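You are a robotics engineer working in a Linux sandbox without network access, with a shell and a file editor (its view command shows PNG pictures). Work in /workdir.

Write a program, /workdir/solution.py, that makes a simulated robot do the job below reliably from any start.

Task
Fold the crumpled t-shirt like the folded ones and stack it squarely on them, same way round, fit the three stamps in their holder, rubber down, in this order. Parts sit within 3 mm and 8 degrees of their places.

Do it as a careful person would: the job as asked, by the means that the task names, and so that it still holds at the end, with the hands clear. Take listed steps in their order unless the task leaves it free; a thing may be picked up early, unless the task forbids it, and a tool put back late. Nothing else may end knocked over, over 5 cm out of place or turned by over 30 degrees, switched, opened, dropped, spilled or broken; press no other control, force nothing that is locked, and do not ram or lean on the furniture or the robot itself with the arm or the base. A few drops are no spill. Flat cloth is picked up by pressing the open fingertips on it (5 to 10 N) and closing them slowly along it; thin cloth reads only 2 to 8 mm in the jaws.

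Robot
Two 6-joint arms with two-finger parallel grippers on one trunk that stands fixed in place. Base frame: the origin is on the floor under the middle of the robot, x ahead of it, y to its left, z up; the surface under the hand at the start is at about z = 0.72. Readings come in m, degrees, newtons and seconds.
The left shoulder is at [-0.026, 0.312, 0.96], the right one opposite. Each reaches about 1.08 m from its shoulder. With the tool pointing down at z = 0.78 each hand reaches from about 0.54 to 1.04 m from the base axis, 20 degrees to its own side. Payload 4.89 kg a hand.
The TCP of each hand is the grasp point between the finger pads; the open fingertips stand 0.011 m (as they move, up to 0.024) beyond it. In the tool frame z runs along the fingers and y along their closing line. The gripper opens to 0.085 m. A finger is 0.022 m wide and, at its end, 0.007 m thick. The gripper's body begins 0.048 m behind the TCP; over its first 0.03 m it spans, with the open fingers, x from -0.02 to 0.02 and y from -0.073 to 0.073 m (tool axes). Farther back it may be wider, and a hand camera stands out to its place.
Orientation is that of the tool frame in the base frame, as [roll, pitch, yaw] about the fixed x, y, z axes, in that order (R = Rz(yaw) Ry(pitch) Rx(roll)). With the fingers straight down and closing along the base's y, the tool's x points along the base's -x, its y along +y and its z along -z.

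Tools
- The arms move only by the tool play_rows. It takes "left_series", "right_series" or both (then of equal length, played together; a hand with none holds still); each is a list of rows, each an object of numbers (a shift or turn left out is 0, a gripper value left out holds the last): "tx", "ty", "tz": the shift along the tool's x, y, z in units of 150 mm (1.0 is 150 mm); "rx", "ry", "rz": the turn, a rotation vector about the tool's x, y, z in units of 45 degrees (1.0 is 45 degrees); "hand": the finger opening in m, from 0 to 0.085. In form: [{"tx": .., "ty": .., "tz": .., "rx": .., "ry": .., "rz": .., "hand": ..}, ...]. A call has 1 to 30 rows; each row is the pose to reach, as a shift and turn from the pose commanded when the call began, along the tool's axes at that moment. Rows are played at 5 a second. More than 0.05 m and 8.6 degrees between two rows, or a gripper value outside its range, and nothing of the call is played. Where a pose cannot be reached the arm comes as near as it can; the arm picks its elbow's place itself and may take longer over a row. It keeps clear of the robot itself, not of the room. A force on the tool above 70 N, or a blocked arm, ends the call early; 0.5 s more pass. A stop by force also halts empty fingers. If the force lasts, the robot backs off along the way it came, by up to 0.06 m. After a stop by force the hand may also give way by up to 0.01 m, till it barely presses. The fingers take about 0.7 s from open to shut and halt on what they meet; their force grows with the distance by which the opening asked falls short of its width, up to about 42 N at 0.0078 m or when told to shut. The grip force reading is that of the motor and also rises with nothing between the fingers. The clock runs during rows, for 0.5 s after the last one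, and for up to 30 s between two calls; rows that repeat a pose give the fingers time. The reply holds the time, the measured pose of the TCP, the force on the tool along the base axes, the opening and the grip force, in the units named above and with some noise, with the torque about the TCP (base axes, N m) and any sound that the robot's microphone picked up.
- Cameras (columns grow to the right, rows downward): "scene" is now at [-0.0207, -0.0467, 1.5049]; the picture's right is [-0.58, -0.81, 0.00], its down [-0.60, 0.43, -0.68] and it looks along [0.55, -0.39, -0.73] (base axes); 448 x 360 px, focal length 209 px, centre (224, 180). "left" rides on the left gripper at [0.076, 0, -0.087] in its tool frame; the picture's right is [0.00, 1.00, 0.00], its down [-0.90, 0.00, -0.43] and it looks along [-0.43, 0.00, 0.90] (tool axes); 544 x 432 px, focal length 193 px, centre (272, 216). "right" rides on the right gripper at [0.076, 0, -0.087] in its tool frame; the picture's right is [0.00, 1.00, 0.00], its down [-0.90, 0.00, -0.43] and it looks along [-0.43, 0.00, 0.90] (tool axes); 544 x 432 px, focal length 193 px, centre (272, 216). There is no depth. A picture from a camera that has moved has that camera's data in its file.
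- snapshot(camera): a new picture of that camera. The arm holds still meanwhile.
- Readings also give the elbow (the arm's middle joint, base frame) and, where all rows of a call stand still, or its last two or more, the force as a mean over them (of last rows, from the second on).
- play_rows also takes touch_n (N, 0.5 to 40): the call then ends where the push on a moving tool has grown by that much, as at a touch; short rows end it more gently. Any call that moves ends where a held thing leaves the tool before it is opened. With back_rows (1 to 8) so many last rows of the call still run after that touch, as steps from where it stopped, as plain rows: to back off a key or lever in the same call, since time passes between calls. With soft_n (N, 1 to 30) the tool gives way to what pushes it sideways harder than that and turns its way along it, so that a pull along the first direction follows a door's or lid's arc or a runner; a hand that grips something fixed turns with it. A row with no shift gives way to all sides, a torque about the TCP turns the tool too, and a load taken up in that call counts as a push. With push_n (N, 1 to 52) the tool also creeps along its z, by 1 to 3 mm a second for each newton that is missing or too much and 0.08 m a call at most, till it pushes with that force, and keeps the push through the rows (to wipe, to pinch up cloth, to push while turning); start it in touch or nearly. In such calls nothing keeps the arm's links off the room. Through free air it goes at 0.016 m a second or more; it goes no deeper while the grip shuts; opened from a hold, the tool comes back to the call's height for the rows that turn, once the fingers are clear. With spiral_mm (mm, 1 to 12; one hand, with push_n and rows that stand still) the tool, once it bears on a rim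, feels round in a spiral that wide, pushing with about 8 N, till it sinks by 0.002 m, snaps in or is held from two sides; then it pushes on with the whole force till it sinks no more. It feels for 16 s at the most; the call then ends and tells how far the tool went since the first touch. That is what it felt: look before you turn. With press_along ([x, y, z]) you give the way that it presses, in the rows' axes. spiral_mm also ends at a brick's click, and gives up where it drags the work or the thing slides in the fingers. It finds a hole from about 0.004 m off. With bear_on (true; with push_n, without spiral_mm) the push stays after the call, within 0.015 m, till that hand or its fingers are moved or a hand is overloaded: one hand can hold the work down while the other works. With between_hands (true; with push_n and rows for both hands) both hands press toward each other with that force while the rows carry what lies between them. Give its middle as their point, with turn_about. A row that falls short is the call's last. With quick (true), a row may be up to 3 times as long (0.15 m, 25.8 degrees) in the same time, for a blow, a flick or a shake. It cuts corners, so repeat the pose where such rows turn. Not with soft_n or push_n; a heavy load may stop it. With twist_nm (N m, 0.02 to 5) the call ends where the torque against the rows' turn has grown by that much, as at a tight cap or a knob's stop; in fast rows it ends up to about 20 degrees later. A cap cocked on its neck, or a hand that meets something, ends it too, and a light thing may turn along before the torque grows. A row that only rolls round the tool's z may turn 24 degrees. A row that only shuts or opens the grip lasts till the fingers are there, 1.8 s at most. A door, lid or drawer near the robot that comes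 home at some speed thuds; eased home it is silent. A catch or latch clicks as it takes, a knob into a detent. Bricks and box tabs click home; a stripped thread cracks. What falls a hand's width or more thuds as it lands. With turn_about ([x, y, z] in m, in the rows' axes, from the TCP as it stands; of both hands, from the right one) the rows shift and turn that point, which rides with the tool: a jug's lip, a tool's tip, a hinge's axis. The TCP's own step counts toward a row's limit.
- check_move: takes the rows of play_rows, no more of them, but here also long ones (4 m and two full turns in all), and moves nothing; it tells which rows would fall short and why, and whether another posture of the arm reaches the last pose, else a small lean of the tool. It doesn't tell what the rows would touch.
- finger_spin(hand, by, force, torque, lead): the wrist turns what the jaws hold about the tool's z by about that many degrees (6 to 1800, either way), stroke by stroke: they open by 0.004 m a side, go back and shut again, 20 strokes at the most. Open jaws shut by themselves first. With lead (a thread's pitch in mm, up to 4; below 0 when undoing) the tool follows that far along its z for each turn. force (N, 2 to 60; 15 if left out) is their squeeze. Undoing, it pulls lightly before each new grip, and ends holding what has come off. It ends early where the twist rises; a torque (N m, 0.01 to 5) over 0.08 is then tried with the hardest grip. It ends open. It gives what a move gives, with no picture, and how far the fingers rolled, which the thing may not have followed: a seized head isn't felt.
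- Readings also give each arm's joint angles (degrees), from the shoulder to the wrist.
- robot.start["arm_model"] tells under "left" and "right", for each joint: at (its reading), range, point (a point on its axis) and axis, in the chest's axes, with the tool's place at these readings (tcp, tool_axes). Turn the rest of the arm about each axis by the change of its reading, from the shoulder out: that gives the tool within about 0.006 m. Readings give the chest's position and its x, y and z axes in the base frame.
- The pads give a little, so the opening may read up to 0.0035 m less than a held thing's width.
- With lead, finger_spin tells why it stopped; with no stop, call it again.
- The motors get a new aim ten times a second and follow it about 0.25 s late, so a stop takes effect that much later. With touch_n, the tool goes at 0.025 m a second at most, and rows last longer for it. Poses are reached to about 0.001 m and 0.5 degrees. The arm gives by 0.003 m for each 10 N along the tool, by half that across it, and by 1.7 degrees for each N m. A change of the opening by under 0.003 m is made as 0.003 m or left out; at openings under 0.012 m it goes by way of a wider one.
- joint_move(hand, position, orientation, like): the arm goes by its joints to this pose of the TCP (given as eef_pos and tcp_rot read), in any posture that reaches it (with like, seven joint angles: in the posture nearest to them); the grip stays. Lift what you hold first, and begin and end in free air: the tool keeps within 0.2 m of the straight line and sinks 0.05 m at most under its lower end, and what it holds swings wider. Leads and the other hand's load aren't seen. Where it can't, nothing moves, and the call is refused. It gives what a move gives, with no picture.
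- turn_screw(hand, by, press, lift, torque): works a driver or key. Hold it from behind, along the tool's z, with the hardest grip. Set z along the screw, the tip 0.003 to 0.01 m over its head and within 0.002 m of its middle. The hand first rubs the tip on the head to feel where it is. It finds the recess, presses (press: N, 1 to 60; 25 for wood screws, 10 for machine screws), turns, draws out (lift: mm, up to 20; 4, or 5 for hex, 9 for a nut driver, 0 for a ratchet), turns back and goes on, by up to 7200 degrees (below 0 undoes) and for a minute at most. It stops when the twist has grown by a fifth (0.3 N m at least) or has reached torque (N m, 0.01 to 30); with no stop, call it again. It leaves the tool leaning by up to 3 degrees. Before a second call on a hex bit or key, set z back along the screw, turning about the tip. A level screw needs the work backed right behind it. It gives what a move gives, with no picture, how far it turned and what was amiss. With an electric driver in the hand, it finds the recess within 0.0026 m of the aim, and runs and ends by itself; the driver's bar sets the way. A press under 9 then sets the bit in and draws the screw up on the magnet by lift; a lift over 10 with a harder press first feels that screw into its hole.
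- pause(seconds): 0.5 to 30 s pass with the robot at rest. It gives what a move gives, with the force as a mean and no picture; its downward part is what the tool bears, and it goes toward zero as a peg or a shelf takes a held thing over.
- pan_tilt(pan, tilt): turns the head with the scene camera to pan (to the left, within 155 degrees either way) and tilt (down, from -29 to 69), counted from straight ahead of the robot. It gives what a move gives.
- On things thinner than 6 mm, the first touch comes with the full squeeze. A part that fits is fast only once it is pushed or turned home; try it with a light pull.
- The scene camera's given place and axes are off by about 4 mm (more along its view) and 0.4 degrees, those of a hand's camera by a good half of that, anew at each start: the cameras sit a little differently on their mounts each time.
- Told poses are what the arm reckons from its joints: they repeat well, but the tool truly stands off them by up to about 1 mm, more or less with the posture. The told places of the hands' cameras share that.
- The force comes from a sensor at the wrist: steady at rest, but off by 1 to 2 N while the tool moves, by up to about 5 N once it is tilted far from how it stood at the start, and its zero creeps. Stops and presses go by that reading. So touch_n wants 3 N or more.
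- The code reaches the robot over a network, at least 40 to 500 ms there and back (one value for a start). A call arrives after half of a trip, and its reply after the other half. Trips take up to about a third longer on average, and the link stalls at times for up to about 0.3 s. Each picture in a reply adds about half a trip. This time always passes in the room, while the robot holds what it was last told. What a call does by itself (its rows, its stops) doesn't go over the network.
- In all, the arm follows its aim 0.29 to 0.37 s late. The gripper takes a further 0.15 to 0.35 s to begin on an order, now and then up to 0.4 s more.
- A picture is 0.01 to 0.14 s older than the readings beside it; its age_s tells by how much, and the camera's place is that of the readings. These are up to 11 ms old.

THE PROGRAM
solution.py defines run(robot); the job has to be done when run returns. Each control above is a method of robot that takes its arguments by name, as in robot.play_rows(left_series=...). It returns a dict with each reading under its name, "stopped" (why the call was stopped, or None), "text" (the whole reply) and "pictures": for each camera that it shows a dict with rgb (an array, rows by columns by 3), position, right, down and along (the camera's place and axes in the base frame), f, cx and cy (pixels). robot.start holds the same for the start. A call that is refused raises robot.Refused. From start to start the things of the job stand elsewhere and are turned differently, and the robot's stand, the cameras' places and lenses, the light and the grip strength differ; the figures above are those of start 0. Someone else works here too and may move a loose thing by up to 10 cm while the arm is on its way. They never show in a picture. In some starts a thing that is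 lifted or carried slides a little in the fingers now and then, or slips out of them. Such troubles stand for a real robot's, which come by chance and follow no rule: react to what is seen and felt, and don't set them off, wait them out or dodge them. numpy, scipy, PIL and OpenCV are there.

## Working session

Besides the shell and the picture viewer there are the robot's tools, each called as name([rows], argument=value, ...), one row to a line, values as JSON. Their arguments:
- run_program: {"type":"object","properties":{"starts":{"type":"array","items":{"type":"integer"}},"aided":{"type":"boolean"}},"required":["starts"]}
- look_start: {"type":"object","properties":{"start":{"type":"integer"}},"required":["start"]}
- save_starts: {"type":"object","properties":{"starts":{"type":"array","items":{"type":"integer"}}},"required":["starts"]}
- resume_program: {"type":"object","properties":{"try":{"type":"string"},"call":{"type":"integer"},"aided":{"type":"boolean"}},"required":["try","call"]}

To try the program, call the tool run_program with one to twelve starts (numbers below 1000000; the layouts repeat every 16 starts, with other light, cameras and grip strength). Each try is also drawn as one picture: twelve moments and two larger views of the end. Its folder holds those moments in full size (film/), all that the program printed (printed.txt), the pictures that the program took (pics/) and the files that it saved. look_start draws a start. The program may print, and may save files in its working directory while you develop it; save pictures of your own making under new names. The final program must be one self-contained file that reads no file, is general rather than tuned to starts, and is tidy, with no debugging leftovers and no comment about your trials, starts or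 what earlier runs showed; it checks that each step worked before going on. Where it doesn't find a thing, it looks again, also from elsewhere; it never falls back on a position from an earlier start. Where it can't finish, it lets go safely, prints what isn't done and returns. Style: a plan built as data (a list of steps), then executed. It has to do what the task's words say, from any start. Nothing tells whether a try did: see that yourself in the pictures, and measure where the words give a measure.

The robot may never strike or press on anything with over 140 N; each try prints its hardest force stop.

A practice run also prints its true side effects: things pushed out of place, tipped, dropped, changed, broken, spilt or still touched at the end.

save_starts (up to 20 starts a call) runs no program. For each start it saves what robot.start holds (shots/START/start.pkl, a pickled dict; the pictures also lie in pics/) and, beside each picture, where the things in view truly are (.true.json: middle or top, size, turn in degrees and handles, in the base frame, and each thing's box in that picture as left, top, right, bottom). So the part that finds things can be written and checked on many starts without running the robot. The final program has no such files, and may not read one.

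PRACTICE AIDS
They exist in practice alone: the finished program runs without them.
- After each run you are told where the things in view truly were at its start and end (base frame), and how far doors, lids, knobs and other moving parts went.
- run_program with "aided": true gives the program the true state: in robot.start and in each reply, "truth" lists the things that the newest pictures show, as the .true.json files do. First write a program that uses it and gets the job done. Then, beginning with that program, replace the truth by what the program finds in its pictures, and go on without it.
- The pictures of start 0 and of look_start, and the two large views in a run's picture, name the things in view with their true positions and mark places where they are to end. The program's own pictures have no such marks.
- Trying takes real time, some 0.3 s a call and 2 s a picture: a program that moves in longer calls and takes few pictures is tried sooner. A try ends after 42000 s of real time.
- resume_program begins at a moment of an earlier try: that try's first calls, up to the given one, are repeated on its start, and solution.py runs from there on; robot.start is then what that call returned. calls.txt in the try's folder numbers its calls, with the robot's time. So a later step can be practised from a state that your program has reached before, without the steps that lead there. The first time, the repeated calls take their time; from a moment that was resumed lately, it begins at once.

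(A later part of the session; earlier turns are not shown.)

View /workdir/tmp/m0.png

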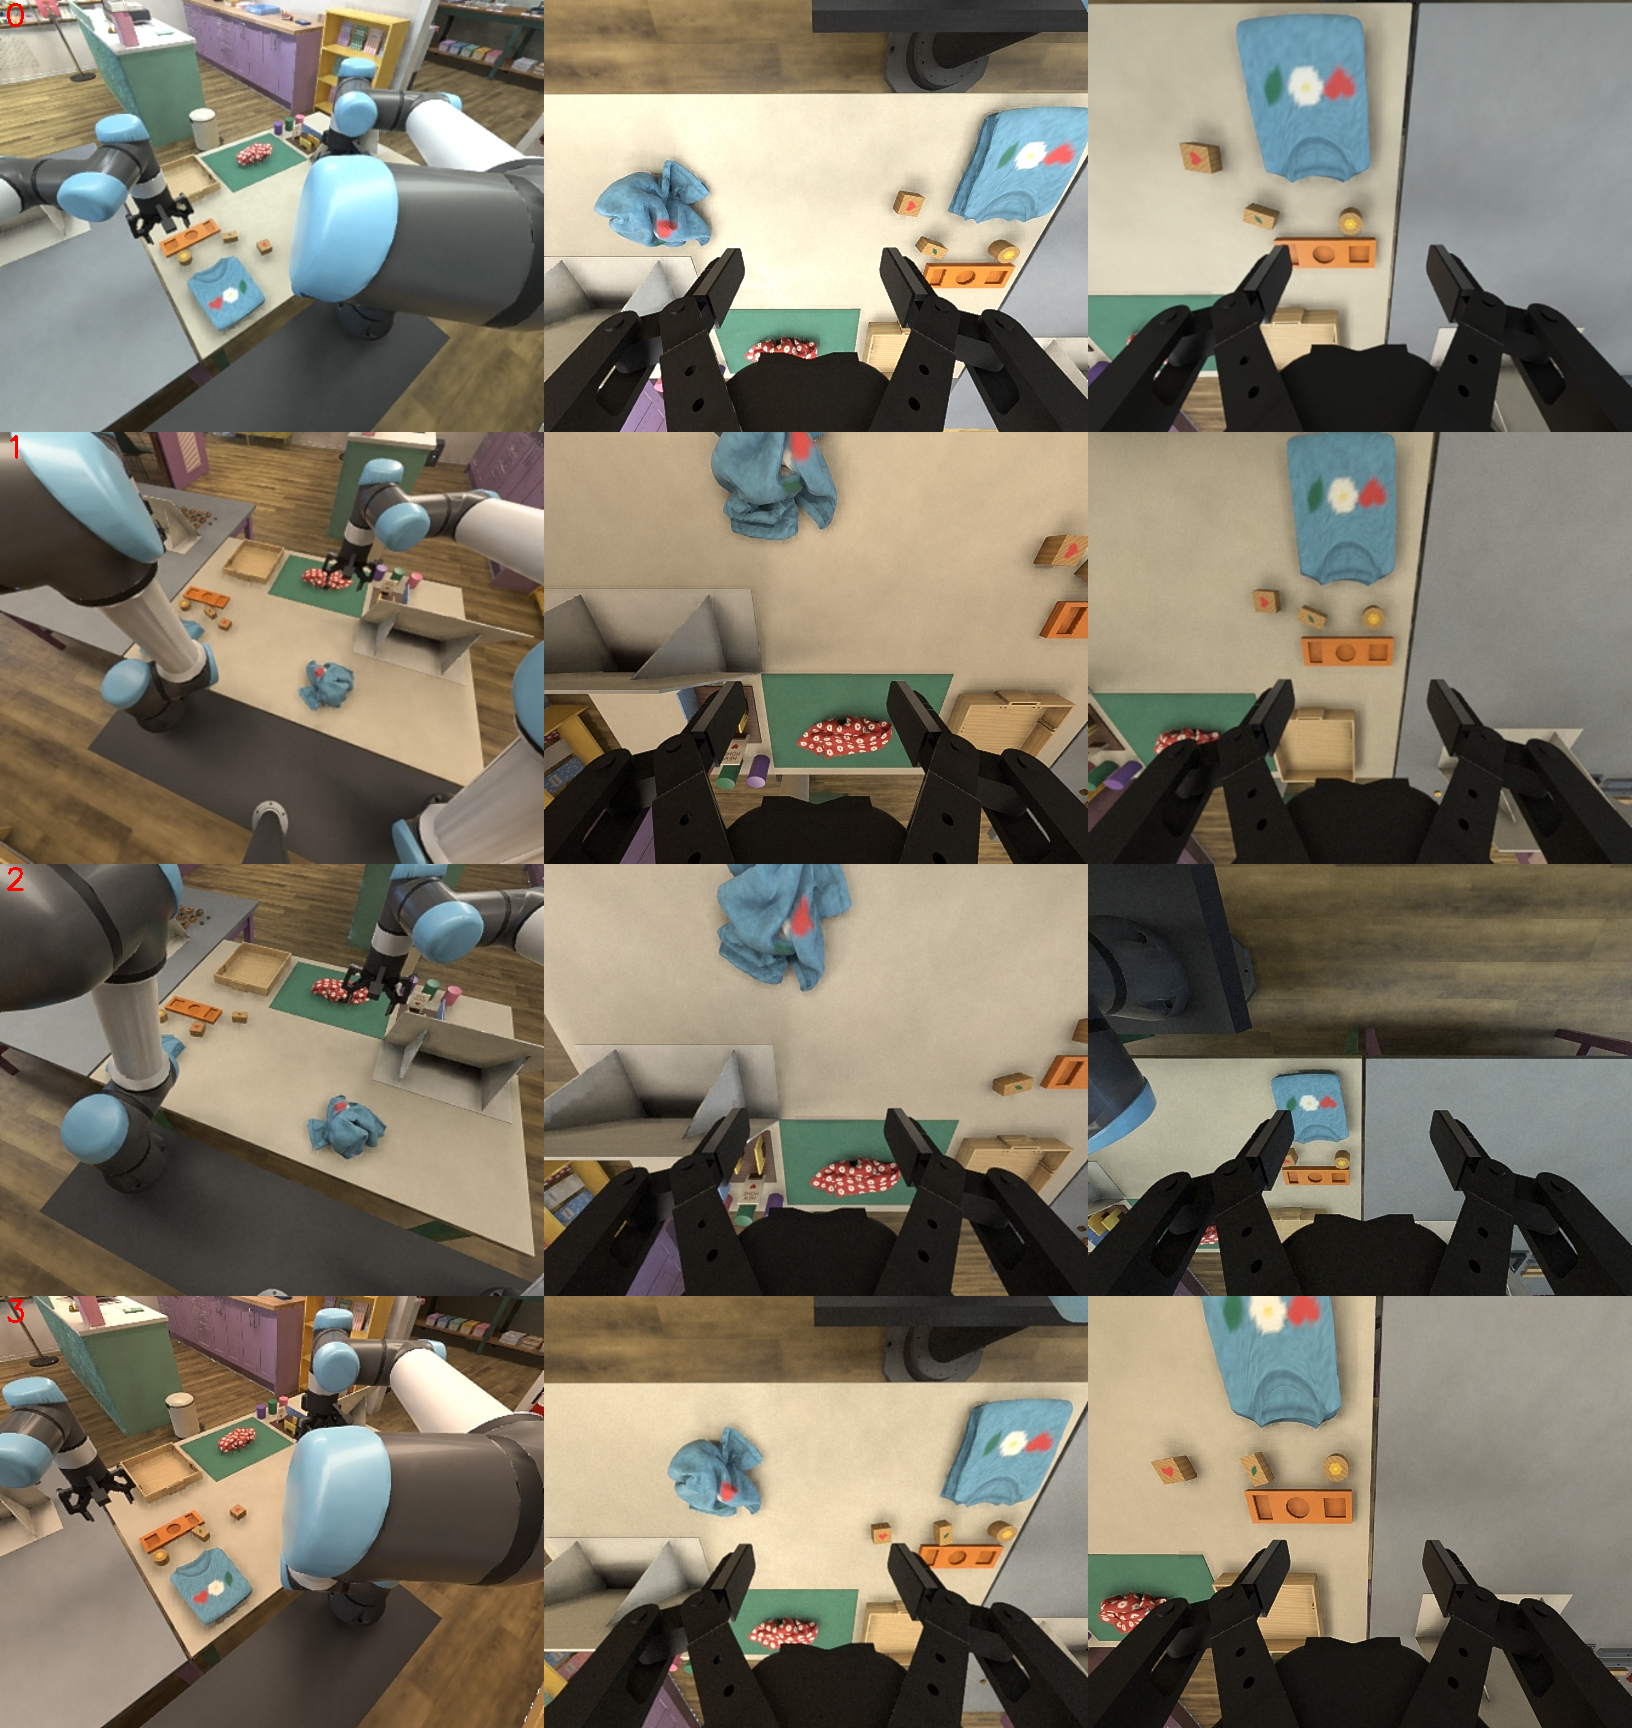

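View /workdir/tmp/m1.png

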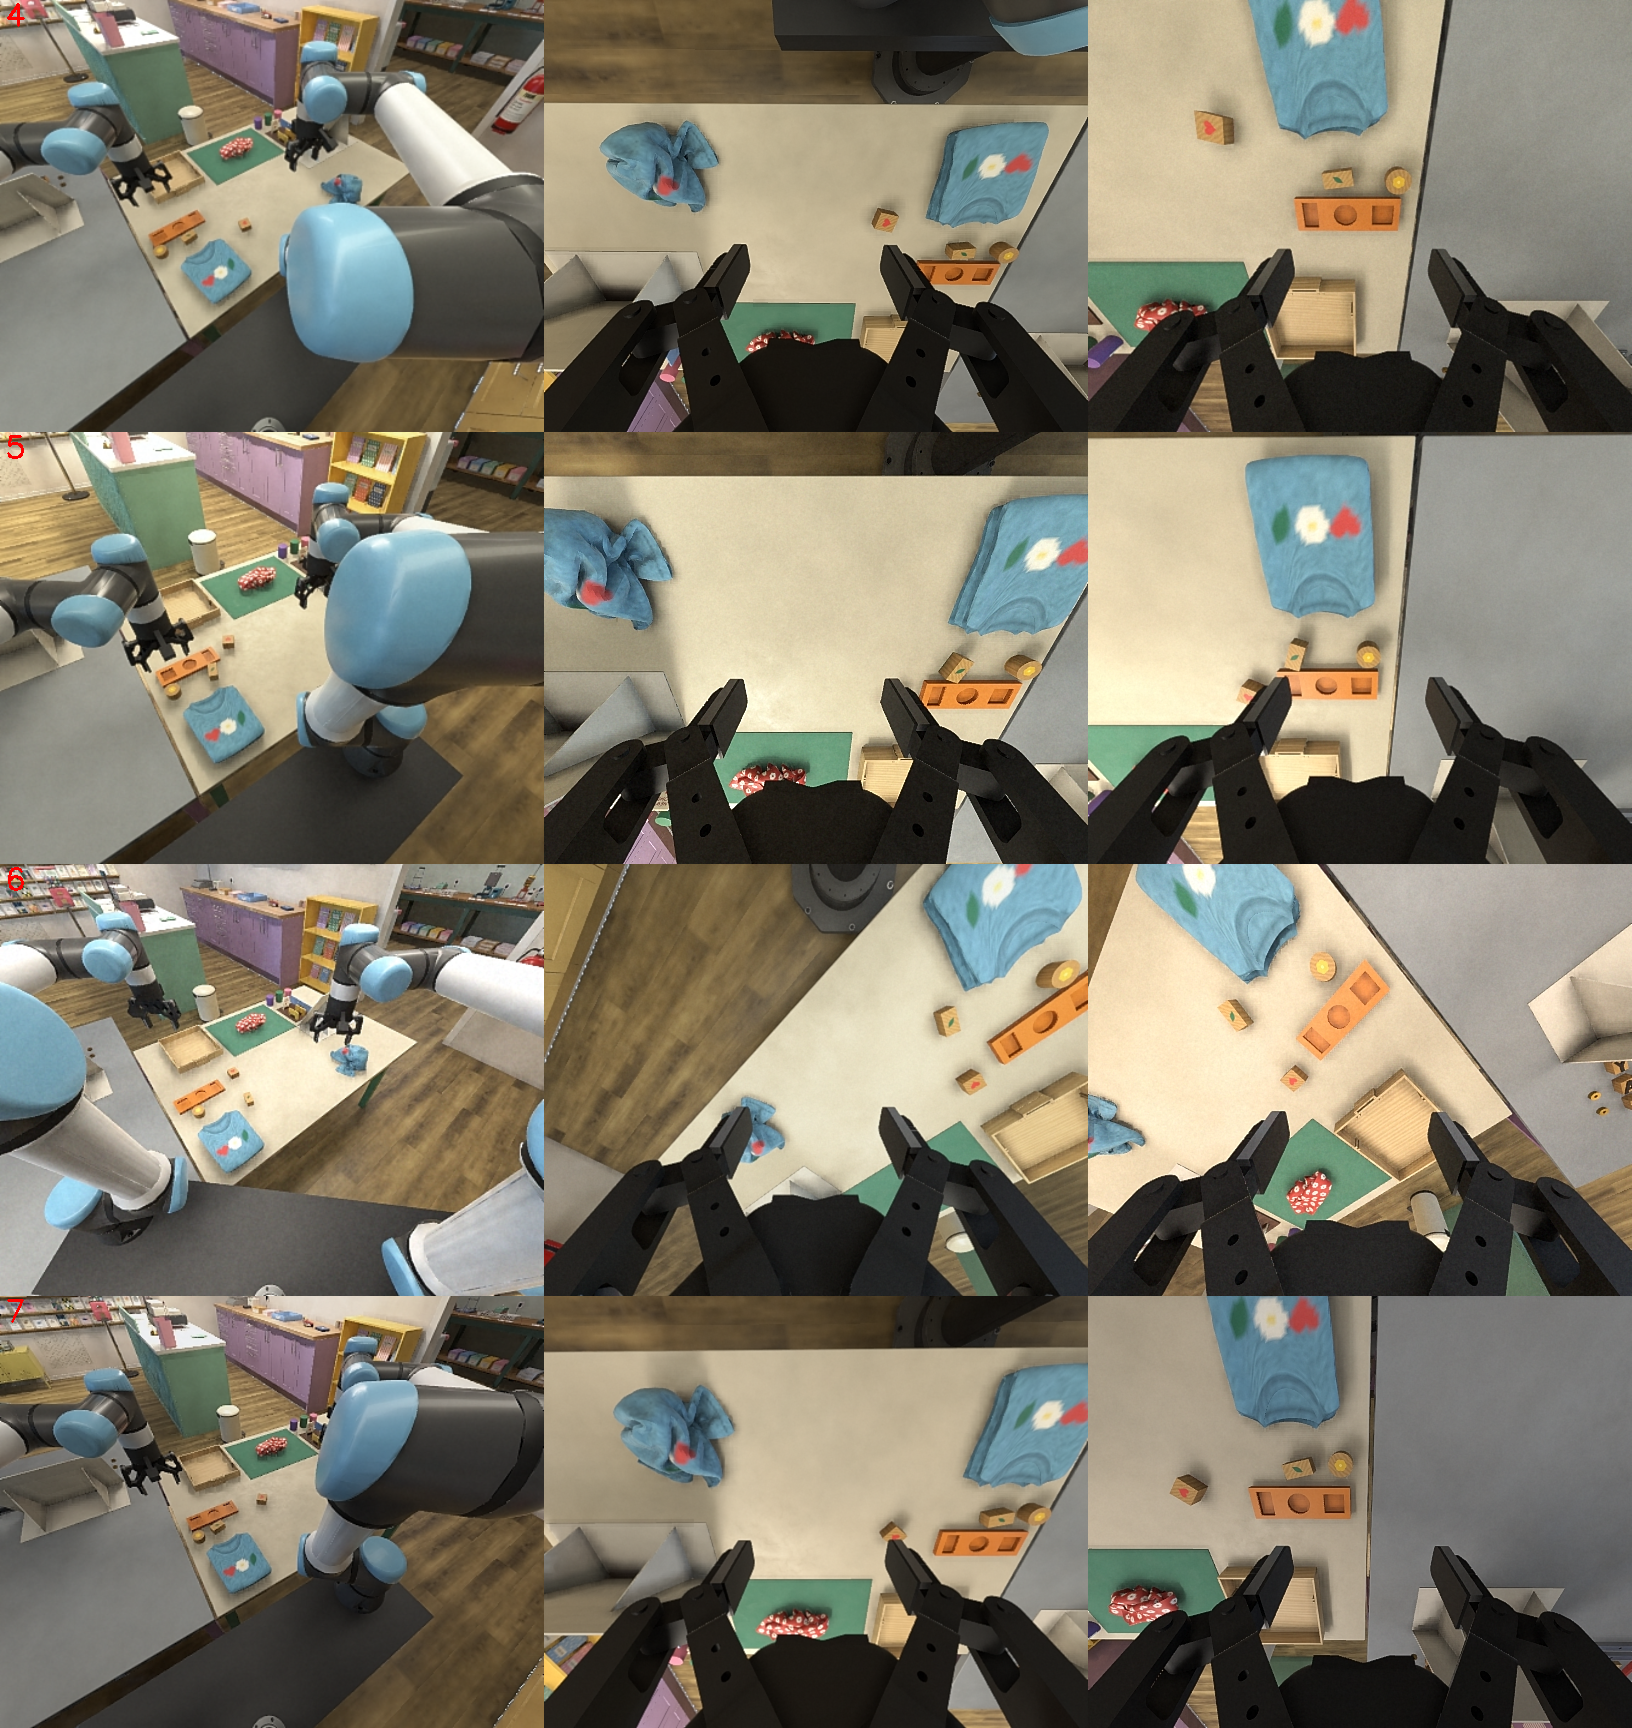

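```bash
cd /workdir; python3 - <<'E'
import json,numpy as np,pickle,cv2
for s in range(16):
    t=json.load(open(f'shots/{s}/pics/000_scene.true.json'))['things'][0]
    c=np.array(t['centre'])
    print(s,np.round(np.array(t['own_corners'])-c,3)[:,:2].tolist(),np.round(np.array(t['neck'])-c,3))
ims=[pickle.load(open(f'shots/{s}/start.pkl','rb'))['pictures']['scene']['rgb'] for s in range(8,16)]
cv2.imwrite('tmp/a.png',np.vstack([np.hstack(ims[:4]),np.hstack(ims[4:])])[:,:,::-1])
import mujoco; print(mujoco.__version__)
E
lscpu | grep -E "Model name|Flags" | cut -c1-1500
```

```text
0 [[-0.045, -0.013], [-0.003, -0.013], [0.056, -0.064], [-0.037, 0.098]] [ 0.05   0.023 -0.029]
1 [[-0.041, -0.021], [0.0, -0.014], [0.068, -0.052], [-0.054, 0.089]] [ 0.045  0.031 -0.028]
2 [[-0.046, -0.003], [-0.006, -0.012], [0.041, -0.075], [-0.013, 0.103]] [ 0.054  0.01  -0.029]
3 [[-0.044, -0.015], [-0.002, -0.013], [0.059, -0.061], [-0.041, 0.096]] [ 0.049  0.025 -0.028]
4 [[-0.046, 0.001], [-0.007, -0.011], [0.035, -0.078], [-0.006, 0.104]] [ 0.054  0.007 -0.029]
5 [[-0.046, 0.009], [-0.009, -0.01], [0.021, -0.083], [0.012, 0.103]] [ 0.055 -0.003 -0.029]
6 [[-0.036, -0.028], [0.002, -0.013], [0.076, -0.039], [-0.069, 0.078]] [ 0.039  0.039 -0.029]
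7 [[-0.046, -0.002], [-0.006, -0.012], [0.04, -0.076], [-0.012, 0.103]] [ 0.054  0.01  -0.028]
8 [[-0.044, -0.015], [-0.002, -0.013], [0.059, -0.061], [-0.041, 0.096]] [ 0.049  0.025 -0.028]
9 [[-0.046, -0.001], [-0.006, -0.012], [0.038, -0.077], [-0.009, 0.104]] [ 0.054  0.009 -0.029]
10 [[-0.046, 0.006], [-0.008, -0.01], [0.027, -0.081], [0.006, 0.105]] [ 0.055  0.001 -0.029]
11 [[-0.045, -0.01], [-0.003, -0.013], [0.053, -0.067], [-0.03, 0.1]] [ 0.052  0.02  -0.029]
12 [[-0.046, -0.008], [-0.004, -0.012], [0.05, -0.069], [-0.026, 0.101]] [ 0.052  0.018 -0.028]
13 [[-0.044, 0.013], [-0.009, -0.009], [0.014, -0.084], [0.022, 0.102]] [ 0.055 -0.007 -0.028]
14 [[-0.046, -0.002], [-0.006, -0.012], [0.04, -0.076], [-0.012, 0.103]] [ 0.054  0.01  -0.029]
15 [[-0.046, 0.005], [-0.007, -0.01], [0.029, -0.08], [0.003, 0.105]] [ 0.055  0.003 -0.029]
3.10.0bash: lscpu: command not found
```

View /workdir/tmp/a.png

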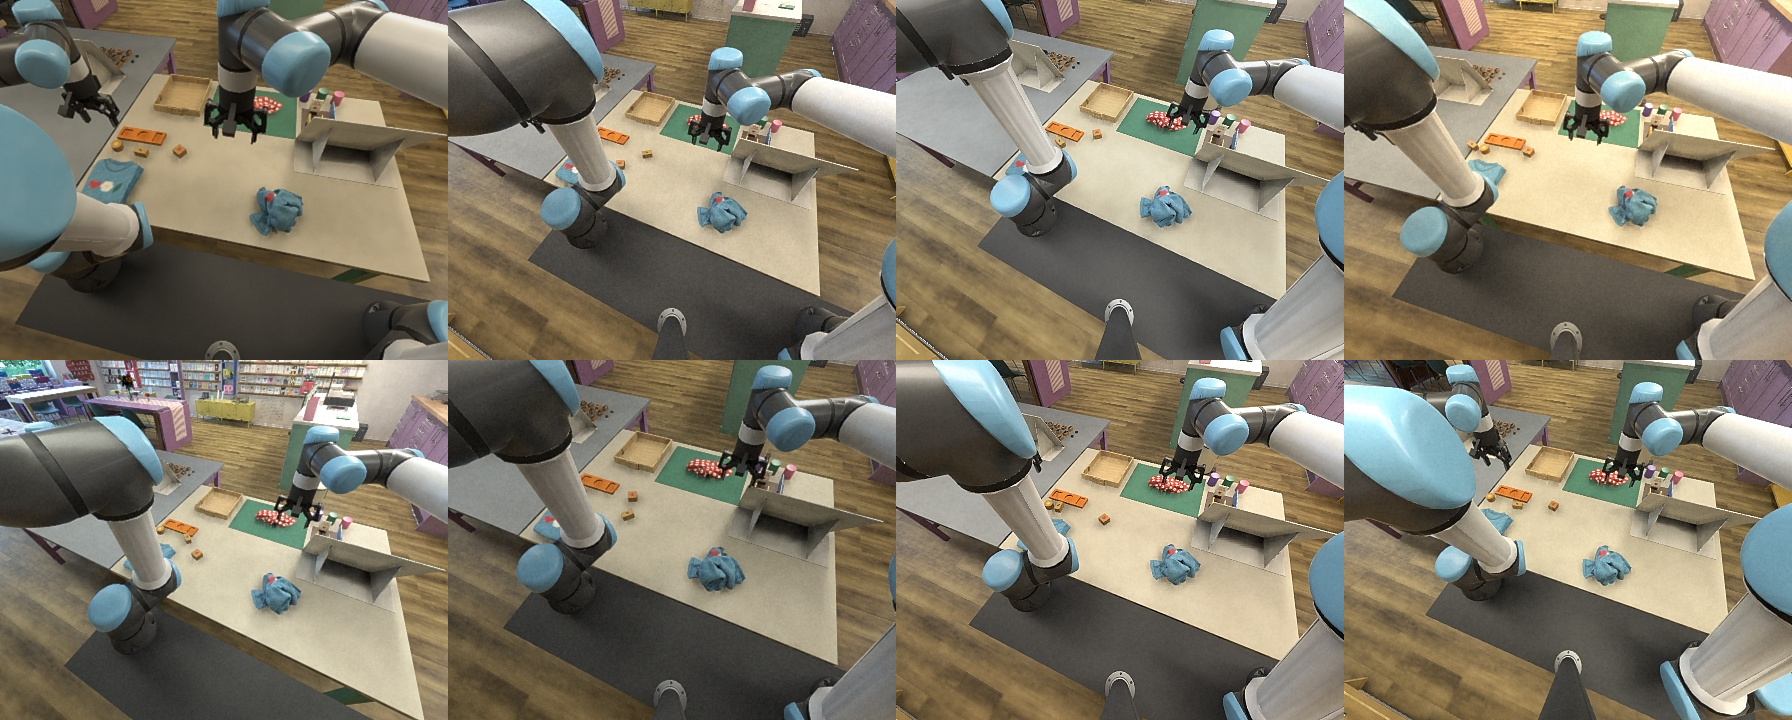

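run_program(starts=[1], aided=true)

```text
start 1: the program ran to its end; ended at 16 s after 13 calls; force stops 0; side effects: pt tee is still touched; picture: runs/003_start1/film.png
truly, at the start (base frame, m): blue t-shirt middle [0.362, -0.058, 0.755], its own corners (two of the hem, then the upper outer ends) [[0.321, -0.079, 0.723], [0.362, -0.072, 0.721], [0.43, -0.11, 0.721], [0.308, 0.031, 0.721]], the middle of its top edge [0.407, -0.027, 0.727], 21% lying open; square stamp middle [0.479, 0.431, 0.736], turned 176.0 degrees; round stamp middle [0.515, 0.659, 0.736], turned -97.0 degrees; oblong stamp middle [0.515, 0.524, 0.736], turned 156.0 degrees; folded blue t-shirt middle [0.333, 0.603, 0.751], turned -89.0 degrees; folded blue t-shirt middle [0.344, 0.596, 0.73], turned -91.0 degrees; gift crate leaflet middle [0.641, -0.33, 0.853], turned 90.0 degrees; short divider middle [0.83, -0.175, 0.751], turned 180.0 degrees
truly, at the end (base frame, m): blue t-shirt middle [0.424, 0.004, 1.198], its own corners (two of the hem, then the upper outer ends) [[0.432, -0.01, 1.146], [0.455, -0.004, 1.138], [0.49, -0.03, 1.094], [0.344, 0.043, 1.064]], the middle of its top edge [0.466, 0.043, 1.146], 16% lying open; square stamp middle [0.479, 0.431, 0.736], turned 176.0 degrees; round stamp middle [0.515, 0.659, 0.736], turned -97.0 degrees; oblong stamp middle [0.515, 0.524, 0.736], turned 156.0 degrees; folded blue t-shirt middle [0.333, 0.603, 0.751], turned -89.0 degrees; folded blue t-shirt middle [0.344, 0.596, 0.73], turned -91.0 degrees
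e tool's z of", 'chest position', 'chest axes', 'head pan, tilt', 'truth', 'pictures'])
2 snapshot {'camera': 'right'} real 1.6 t None None ['right']
3 snapshot {'camera': 'left'} real 1.3 t None None ['left']
4 pan_tilt {'pan': 0, 'tilt': 55} real 3.4 t 3.7 None []
5 play_rows {} real 21.1 t 5.5 None [] ([0.5999, 0.6196, 0.8206], [0.5, -0.3, 0.3], 0.0605) ([0.3615, -0.058, 0.7905], [0.3, 0.3, 0.4], 0.0605)
6 snapshot {'camera': 'left'} real 7.5 t None None ['left']
7 play_rows {} real 81.6 t 9.4 None [] ([0.3614, -0.0581, 0.7907], [0.0, 0.0, 0.4], 0.0067)
8 snapshot {'camera': 'right'} real 4.5 t None None ['right']
9 play_rows {} real 89.6 t 13.2 None [] ([0.4498, 0.45, 1.0008], [4.2, -1.3, -1.9], 0.0605) ([0.4198, -0.0005, 1.3003], [0.0, -0.1, -1.3], 0.0067)
10 snapshot {'camera': 'left'} real 5.9 t None None ['left']
11 snapshot {'camera': 'scene'} real 5.9 t None None ['scene']
12 snapshot {'camera': 'right'} real 7.0 t None None ['right']
{'name': 'blue t-shirt', 'centre': [0.424, 0.004, 1.198], 'corners': [[0.326, 0.072, 1.141], [0.299, -0.001, 1.187], [0.479, -0.084, 1.171], [0.519, 0.05, 1.131]], 'top_z': 1.317, 'own_corners': [[0.432, -0.01, 1.146], [0.455, -0.004, 1.138], [0.491, -0.031, 1.094], [0.344, 0.043, 1.064]], 'lies_open': 0.16, 'neck': [0.466, 0.043, 1.146]}
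13 pause {'seconds': 1} real 36.9 t 15.5 None []
t: 15.5
left_eef_pos: [0.4497, 0.4499, 1.0008]
left_tcp_rot: [-179.6, 70.1, 90.6]
left_contact_force: [4.4, -1.1, -1.9]
left_mean force: [4.27, -1.23, -1.93]
left_moment: [-0.1, 0.22, -0.56]
left_finger_gap: 0.0605
left_grasp_force: 0.1
left_joint angles: [-50.2, 9.5, 0.0, 112.1, 57.0, 52.9, -163.9]
left_elbow: [0.1109, 0.4701, 1.3791]
right_eef_pos: [0.4199, -0.0005, 1.3002]
right_tcp_rot: [179.9, 0.1, 180.0]
right_contact_force: [0.0, -0.1, -1.3]
right_mean force: [0.07, -0.01, -1.46]
right_moment: [0.01, -0.01, -0.01]
right_finger_gap: 0.0067
right_grasp_force: 19.5
right_joint angles: [35.4, 10.8, 0.0, 54.3, 65.3, 90.0, 35.3]
right_elbow: [0.1208, -0.3681, 1.3771]
chest position: [-0.0002, 0.0002, 0.9601]
chest axes: [[1.0, 0.0, 0.0], [0.0, 1.0, 0.0], [0.0, 0.0, 1.0]]
head pan, tilt: [0.0, 55.1]
{'name': 'blue t-shirt', 'centre': [0.424, 0.004, 1.198], 'corners': [[0.325, 0.072, 1.141], [0.299, -0.001, 1.187], [0.479, -0.084, 1.171], [0.518, 0.051, 1.131]], 'top_z': 1.317, 'own_corners': [[0.432, -0.01, 1.146], [0.455, -0.004, 1.138], [0.49, -0.03, 1.094], [0.344, 0.043, 1.064]], 'lies_open': 0.16, 'neck': [0.466, 0.043, 1.146]}
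```

```bash
cd /workdir; ls -R runs/003_start1; head -c 6000 runs/003_start1/printed.txt; cat runs/003_start1/calls.txt
```

```text
runs/003_start1:
calls.txt
film
film.png
pics
printed.txt
solution.py

runs/003_start1/film:
00_0s.png
01_0s.png
02_6s.png
03_6s.png
04_6s.png
05_13s.png
06_13s.png
07_14s.png
08_14s.png
09_14s.png
10_16s.png
11_16s.png

runs/003_start1/pics:
000_left.json
000_left.png
000_right.json
000_right.png
000_scene.json
000_scene.png
002_right.json
002_right.png
003_left.json
003_left.png
007_left.json
007_left.png
009_right.json
009_right.png
012_left.json
012_left.png
013_scene.json
013_scene.png
014_right.json
014_right.png
['Refused', 'start']
[{'name': 'blue t-shirt', 'centre': [0.362, -0.058, 0.755], 'corners': [[0.44, 0.025, 0.721], [0.281, 0.023, 0.725], [0.29, -0.112, 0.722], [0.45, -0.134, 0.731]], 'top_z': 0.838, 'own_corners': [[0.321, -0.079, 0.723], [0.362, -0.072, 0.721], [0.43, -0.11, 0.721], [0.308, 0.031, 0.721]], 'lies_open': 0.21, 'neck': [0.407, -0.027, 0.727]}, {'name': 'square stamp', 'centre': [0.479, 0.431, 0.736], 'size': [0.044, 0.044, 0.032], 'yaw': 176.0, 'tilt': 0, 'foot_top_z': [0.72, 0.752]}, {'name': 'round stamp', 'centre': [0.515, 0.659, 0.736], 'size': [0.048, 0.048, 0.032], 'yaw': -97.0, 'tilt': 0, 'foot_top_z': [0.72, 0.752]}, {'name': 'oblong stamp', 'centre': [0.515, 0.524, 0.736], 'size': [0.03, 0.056, 0.032], 'yaw': 156.0, 'tilt': 0, 'foot_top_z': [0.72, 0.752]}, {'name': 'folded blue t-shirt', 'centre': [0.333, 0.603, 0.751], 'size': [0.189, 0.229, 0.021], 'yaw': -89.0, 'tilt': 0, 'foot_top_z': [0.741, 0.762]}, {'name': 'folded blue t-shirt', 'centre': [0.344, 0.596, 0.73], 'size': [0.189, 0.229, 0.021], 'yaw': -91.0, 'tilt': 0, 'foot_top_z': [0.718, 0.742]}, {'name': 'gift crate leaflet', 'centre': [0.641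, -0.33, 0.853], 'size': [0.42, 0.193, 0.265], 'yaw': 90.0, 'tilt': 0, 'foot_top_z': [0.72, 0.985]}, {'name': 'short divider', 'centre': [0.83, -0.175, 0.751], 'size': [0.088, 0.004, 0.05], 'yaw': 180.0, 'tilt': 0, 'foot_top_z': [0.726, 0.776]}]
1 play_rows {} real 5.5 t 1.8 None [] ([0.45, 0.6001, 0.9197], [0.1, 0.2, 0.8], 0.0851) ([0.3818, -0.0578, 0.9197], [-0.1, 0.0, -0.3], 0.0851)
t: 1.8
left_eef_pos: [0.45, 0.6001, 0.9197]
left_tcp_rot: [-179.8, -15.0, -179.9]
left_contact_force: [0.1, 0.2, 0.8]
left_moment: [-0.02, 0.0, 0.03]
left_finger_gap: 0.0851
left_grasp_force: 0.1
left_joint angles: [-37.8, 5.3, 0.0, 116.9, 110.0, 98.9, -36.7]
left_elbow: [0.095, 0.4381, 1.3831]
right_eef_pos: [0.3818, -0.0578, 0.9197]
right_tcp_rot: [179.9, 0.2, 180.0]
right_contact_force: [-0.1, 0.0, -0.3]
right_moment: [0.01, -0.02, -0.01]
right_finger_gap: 0.0851
right_grasp_force: 0.1
right_joint angles: [32.4, 5.6, 0.0, 118.8, 124.6, 90.0, 32.4]
right_elbow: [0.091, -0.392, 1.3831]
left joints allow a turn about the tool's z of: [130.0, -210.0]
right joints allow a turn about the tool's z of: [140.0, -200.0]
chest position: [-0.0002, 0.0002, 0.9601]
chest axes: [[1.0, -0.0001, 0.0], [0.0001, 1.0, 0.0], [0.0, 0.0, 1.0]]
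head pan, tilt: [21.1, 57.5]
dict_keys(['stopped', 'text', 't', 'left_eef_pos', 'left_tcp_rot', 'left_contact_force', 'left_moment', 'left_finger_gap', 'left_grasp_force', 'left_joint angles', 'left_elbow', 'right_eef_pos', 'right_tcp_rot', 'right_contact_force', 'right_moment', 'right_finger_gap', 'right_grasp_force', 'right_joint angles', 'right_elbow', "left joints allow a turn about the tool's z of", "right joints allow a turn about the tool's z of", 'chest position', 'chest axes', 'head pan, tilt', 'truth', 'pictures'])
2 snapshot {'camera': 'right'} real 1.6 t None None ['right']
3 snapshot {'camera': 'left'} real 1.3 t None None ['left']
4 pan_tilt {'pan': 0, 'tilt': 55} real 3.4 t 3.7 None []
5 play_rows {} real 21.1 t 5.5 None [] ([0.5999, 0.6196, 0.8206], [0.5, -0.3, 0.3], 0.0605) ([0.3615, -0.058, 0.7905], [0.3, 0.3, 0.4], 0.0605)
6 snapshot {'camera': 'left'} real 7.5 t None None ['left']
7 play_rows {} real 81.6 t 9.4 None [] ([0.3614, -0.0581, 0.7907], [0.0, 0.0, 0.4], 0.0067)
8 snapshot {'camera': 'right'} real 4.5 t None None ['right']
9 play_rows {} real 89.6 t 13.2 None [] ([0.4498, 0.45, 1.0008], [4.2, -1.3, -1.9], 0.0605) ([0.4198, -0.0005, 1.3003], [0.0, -0.1, -1.3], 0.0067)
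10 snapshot {'camera': 'left'} real 5.9 t None None ['left']
11 snapshot {'camera': 'scene'} real 5.9 t None None ['scene']
12 snapshot {'camera': 'right'} real 7.0 t None None ['right']
{'name': 'blue t-shirt', 'centre': [0.424, 0.004, 1.198], 'corners': [[0.326, 0.072, 1.141], [0.299, -0.001, 1.187], [0.479, -0.084, 1.171], [0.519, 0.05, 1.131]], 'top_z': 1.317, 'own_corners': [[0.432, -0.01, 1.146], [0.455, -0.004, 1.138], [0.491, -0.031, 1.094], [0.344, 0.043, 1.064]], 'lies_open': 0.16, 'neck': [0.466, 0.043, 1.146]}
13 pause {'seconds': 1} real 36.9 t 15.5 None []
t: 15.5
left_eef_pos: [0.4497, 0.4499, 1.0008]
left_tcp_rot: [-179.6, 70.1, 90.6]
left_contact_force: [4.4, -1.1, -1.9]
left_mean force: [4.27, -1.23, -1.93]
left_moment: [-0.1, 0.22, -0.56]
left_finger_gap: 0.0605
left_grasp_force: 0.1
left_joint angles: [-50.2, 9.5, 0.0, 112.1, 57.0, 52.9, -163.9]
left_elbow: [0.1109, 0.4701, 1.3791]
right_eef_pos: [0.4199, -0.0005, 1.3002]
right_tcp_rot: [179.9, 0.1, 180.0]
right_contact_force: [0.0, -0.1, -1.3]
right_mean force: [0.07, -0.01, -1.46]
right_moment: [0.01, -0.01, -0.01]
right_finger_gap: 0.0067
right_grasp_force: 19.5
right_joint angles: [35.4, 10.8, 0.0, 54.3, 65.3, 90.0, 35.3]
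right_elbow: [0.1208, -0.3681, 1.3771]
chest position: [-0.0002, 0.0002, 0.9601]
chest axes: [[1.0, 0.0, 0.0], [0.0, 1.0, 0.0], [0.0, 0.0, 1.0]]
head pan, tilt: [0.0, 55.1]
{'name': 'blue t-shirt', 'centre': [0.424, 0.004, 1.198], 'corners': [[0.325, 0.072, 1.141], [0.299, -0.001, 1.187], [0.479, -0.084, 1.171], [0.518, 0.051, 1.131]], 'top_z': 1.317, 'own_corners': [[0.432, -0.01, 1.146], [0.455, -0.004, 1.138], [0.49, -0.03, 1.094], [0.344, 0.043, 1.064]], 'lies_open': 0.16, 'neck': [0.466, 0.043, 1.146]}
1 1.8 s play_rows
2 2.1 s snapshot
3 2.2 s snapshot
4 3.7 s pan_tilt
5 5.5 s play_rows
6 5.7 s snapshot
7 9.4 s play_rows
8 9.5 s snapshot
9 13.2 s play_rows
10 13.3 s snapshot
11 13.6 s snapshot
12 13.8 s snapshot
13 15.5 s pause
```

View /workdir/runs/003_start1/film.png

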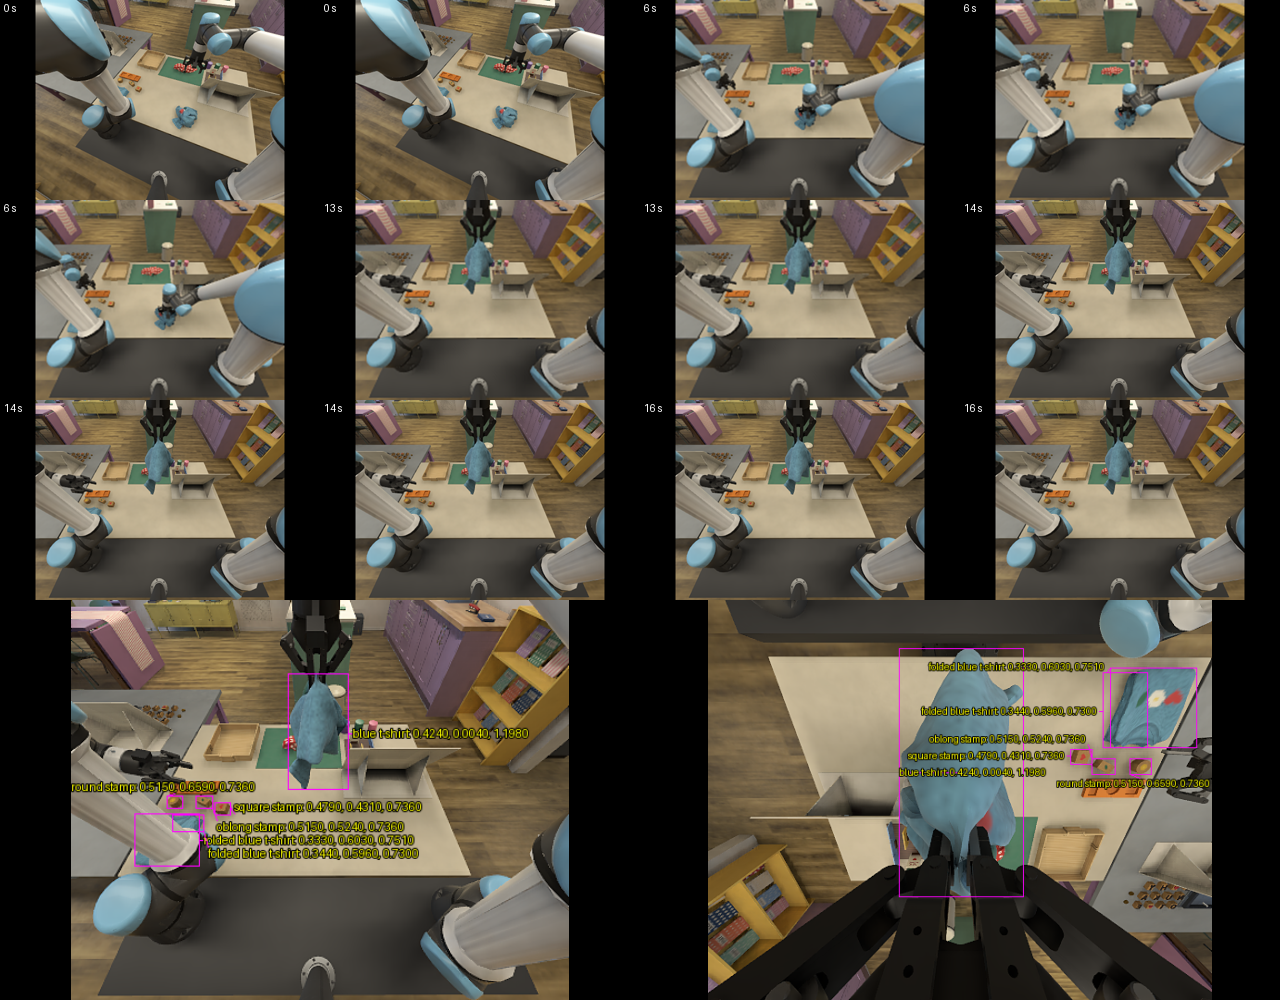

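View /workdir/tmp/a.png

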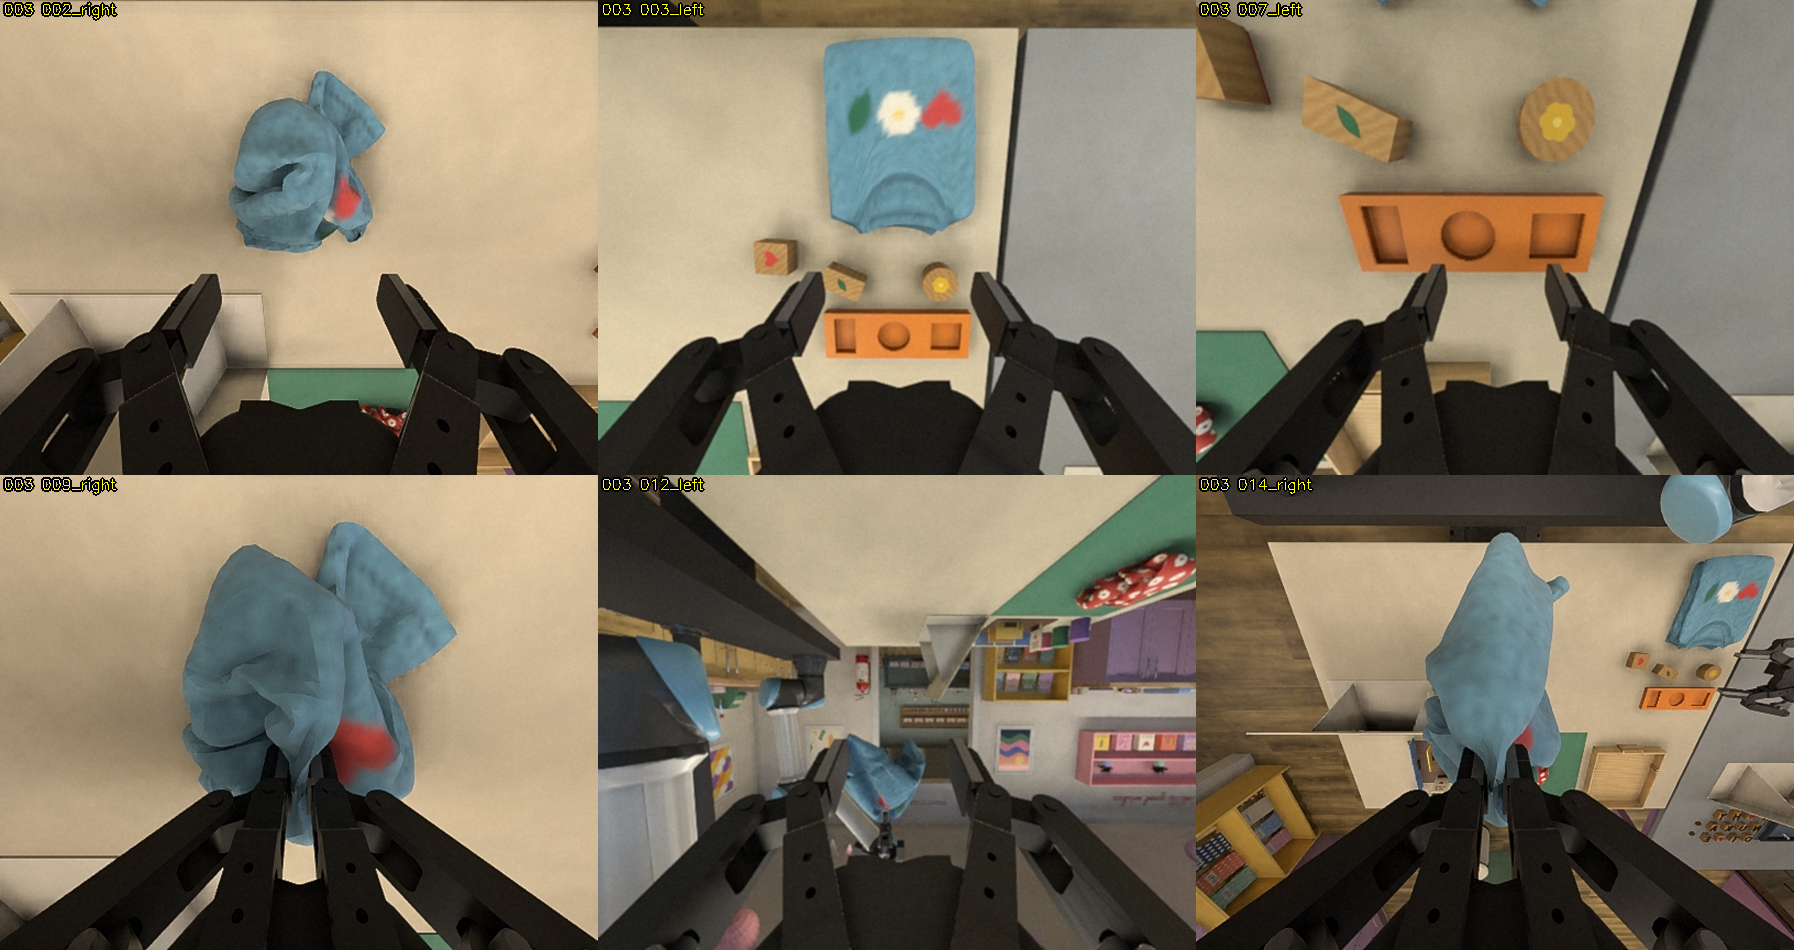

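```bash
cd /workdir; cat > dev/e2.py <<'E'
def run(robot):
    b=Bot(robot)
    print('begin',time.time())
    look=down()@rot([0,1,0],15)
    b.move(right=([.62,-.5,1.25],look),left=([.62,.5,1.25],look))
    b.snap('right'); b.snap('left')
    b.call('pan_tilt',pan=0,tilt=55)
    b.snap('scene')
    print('end',time.time())
E
cat dev/lib0.py dev/e2.py > solution.py
```

```text
(no output)
```

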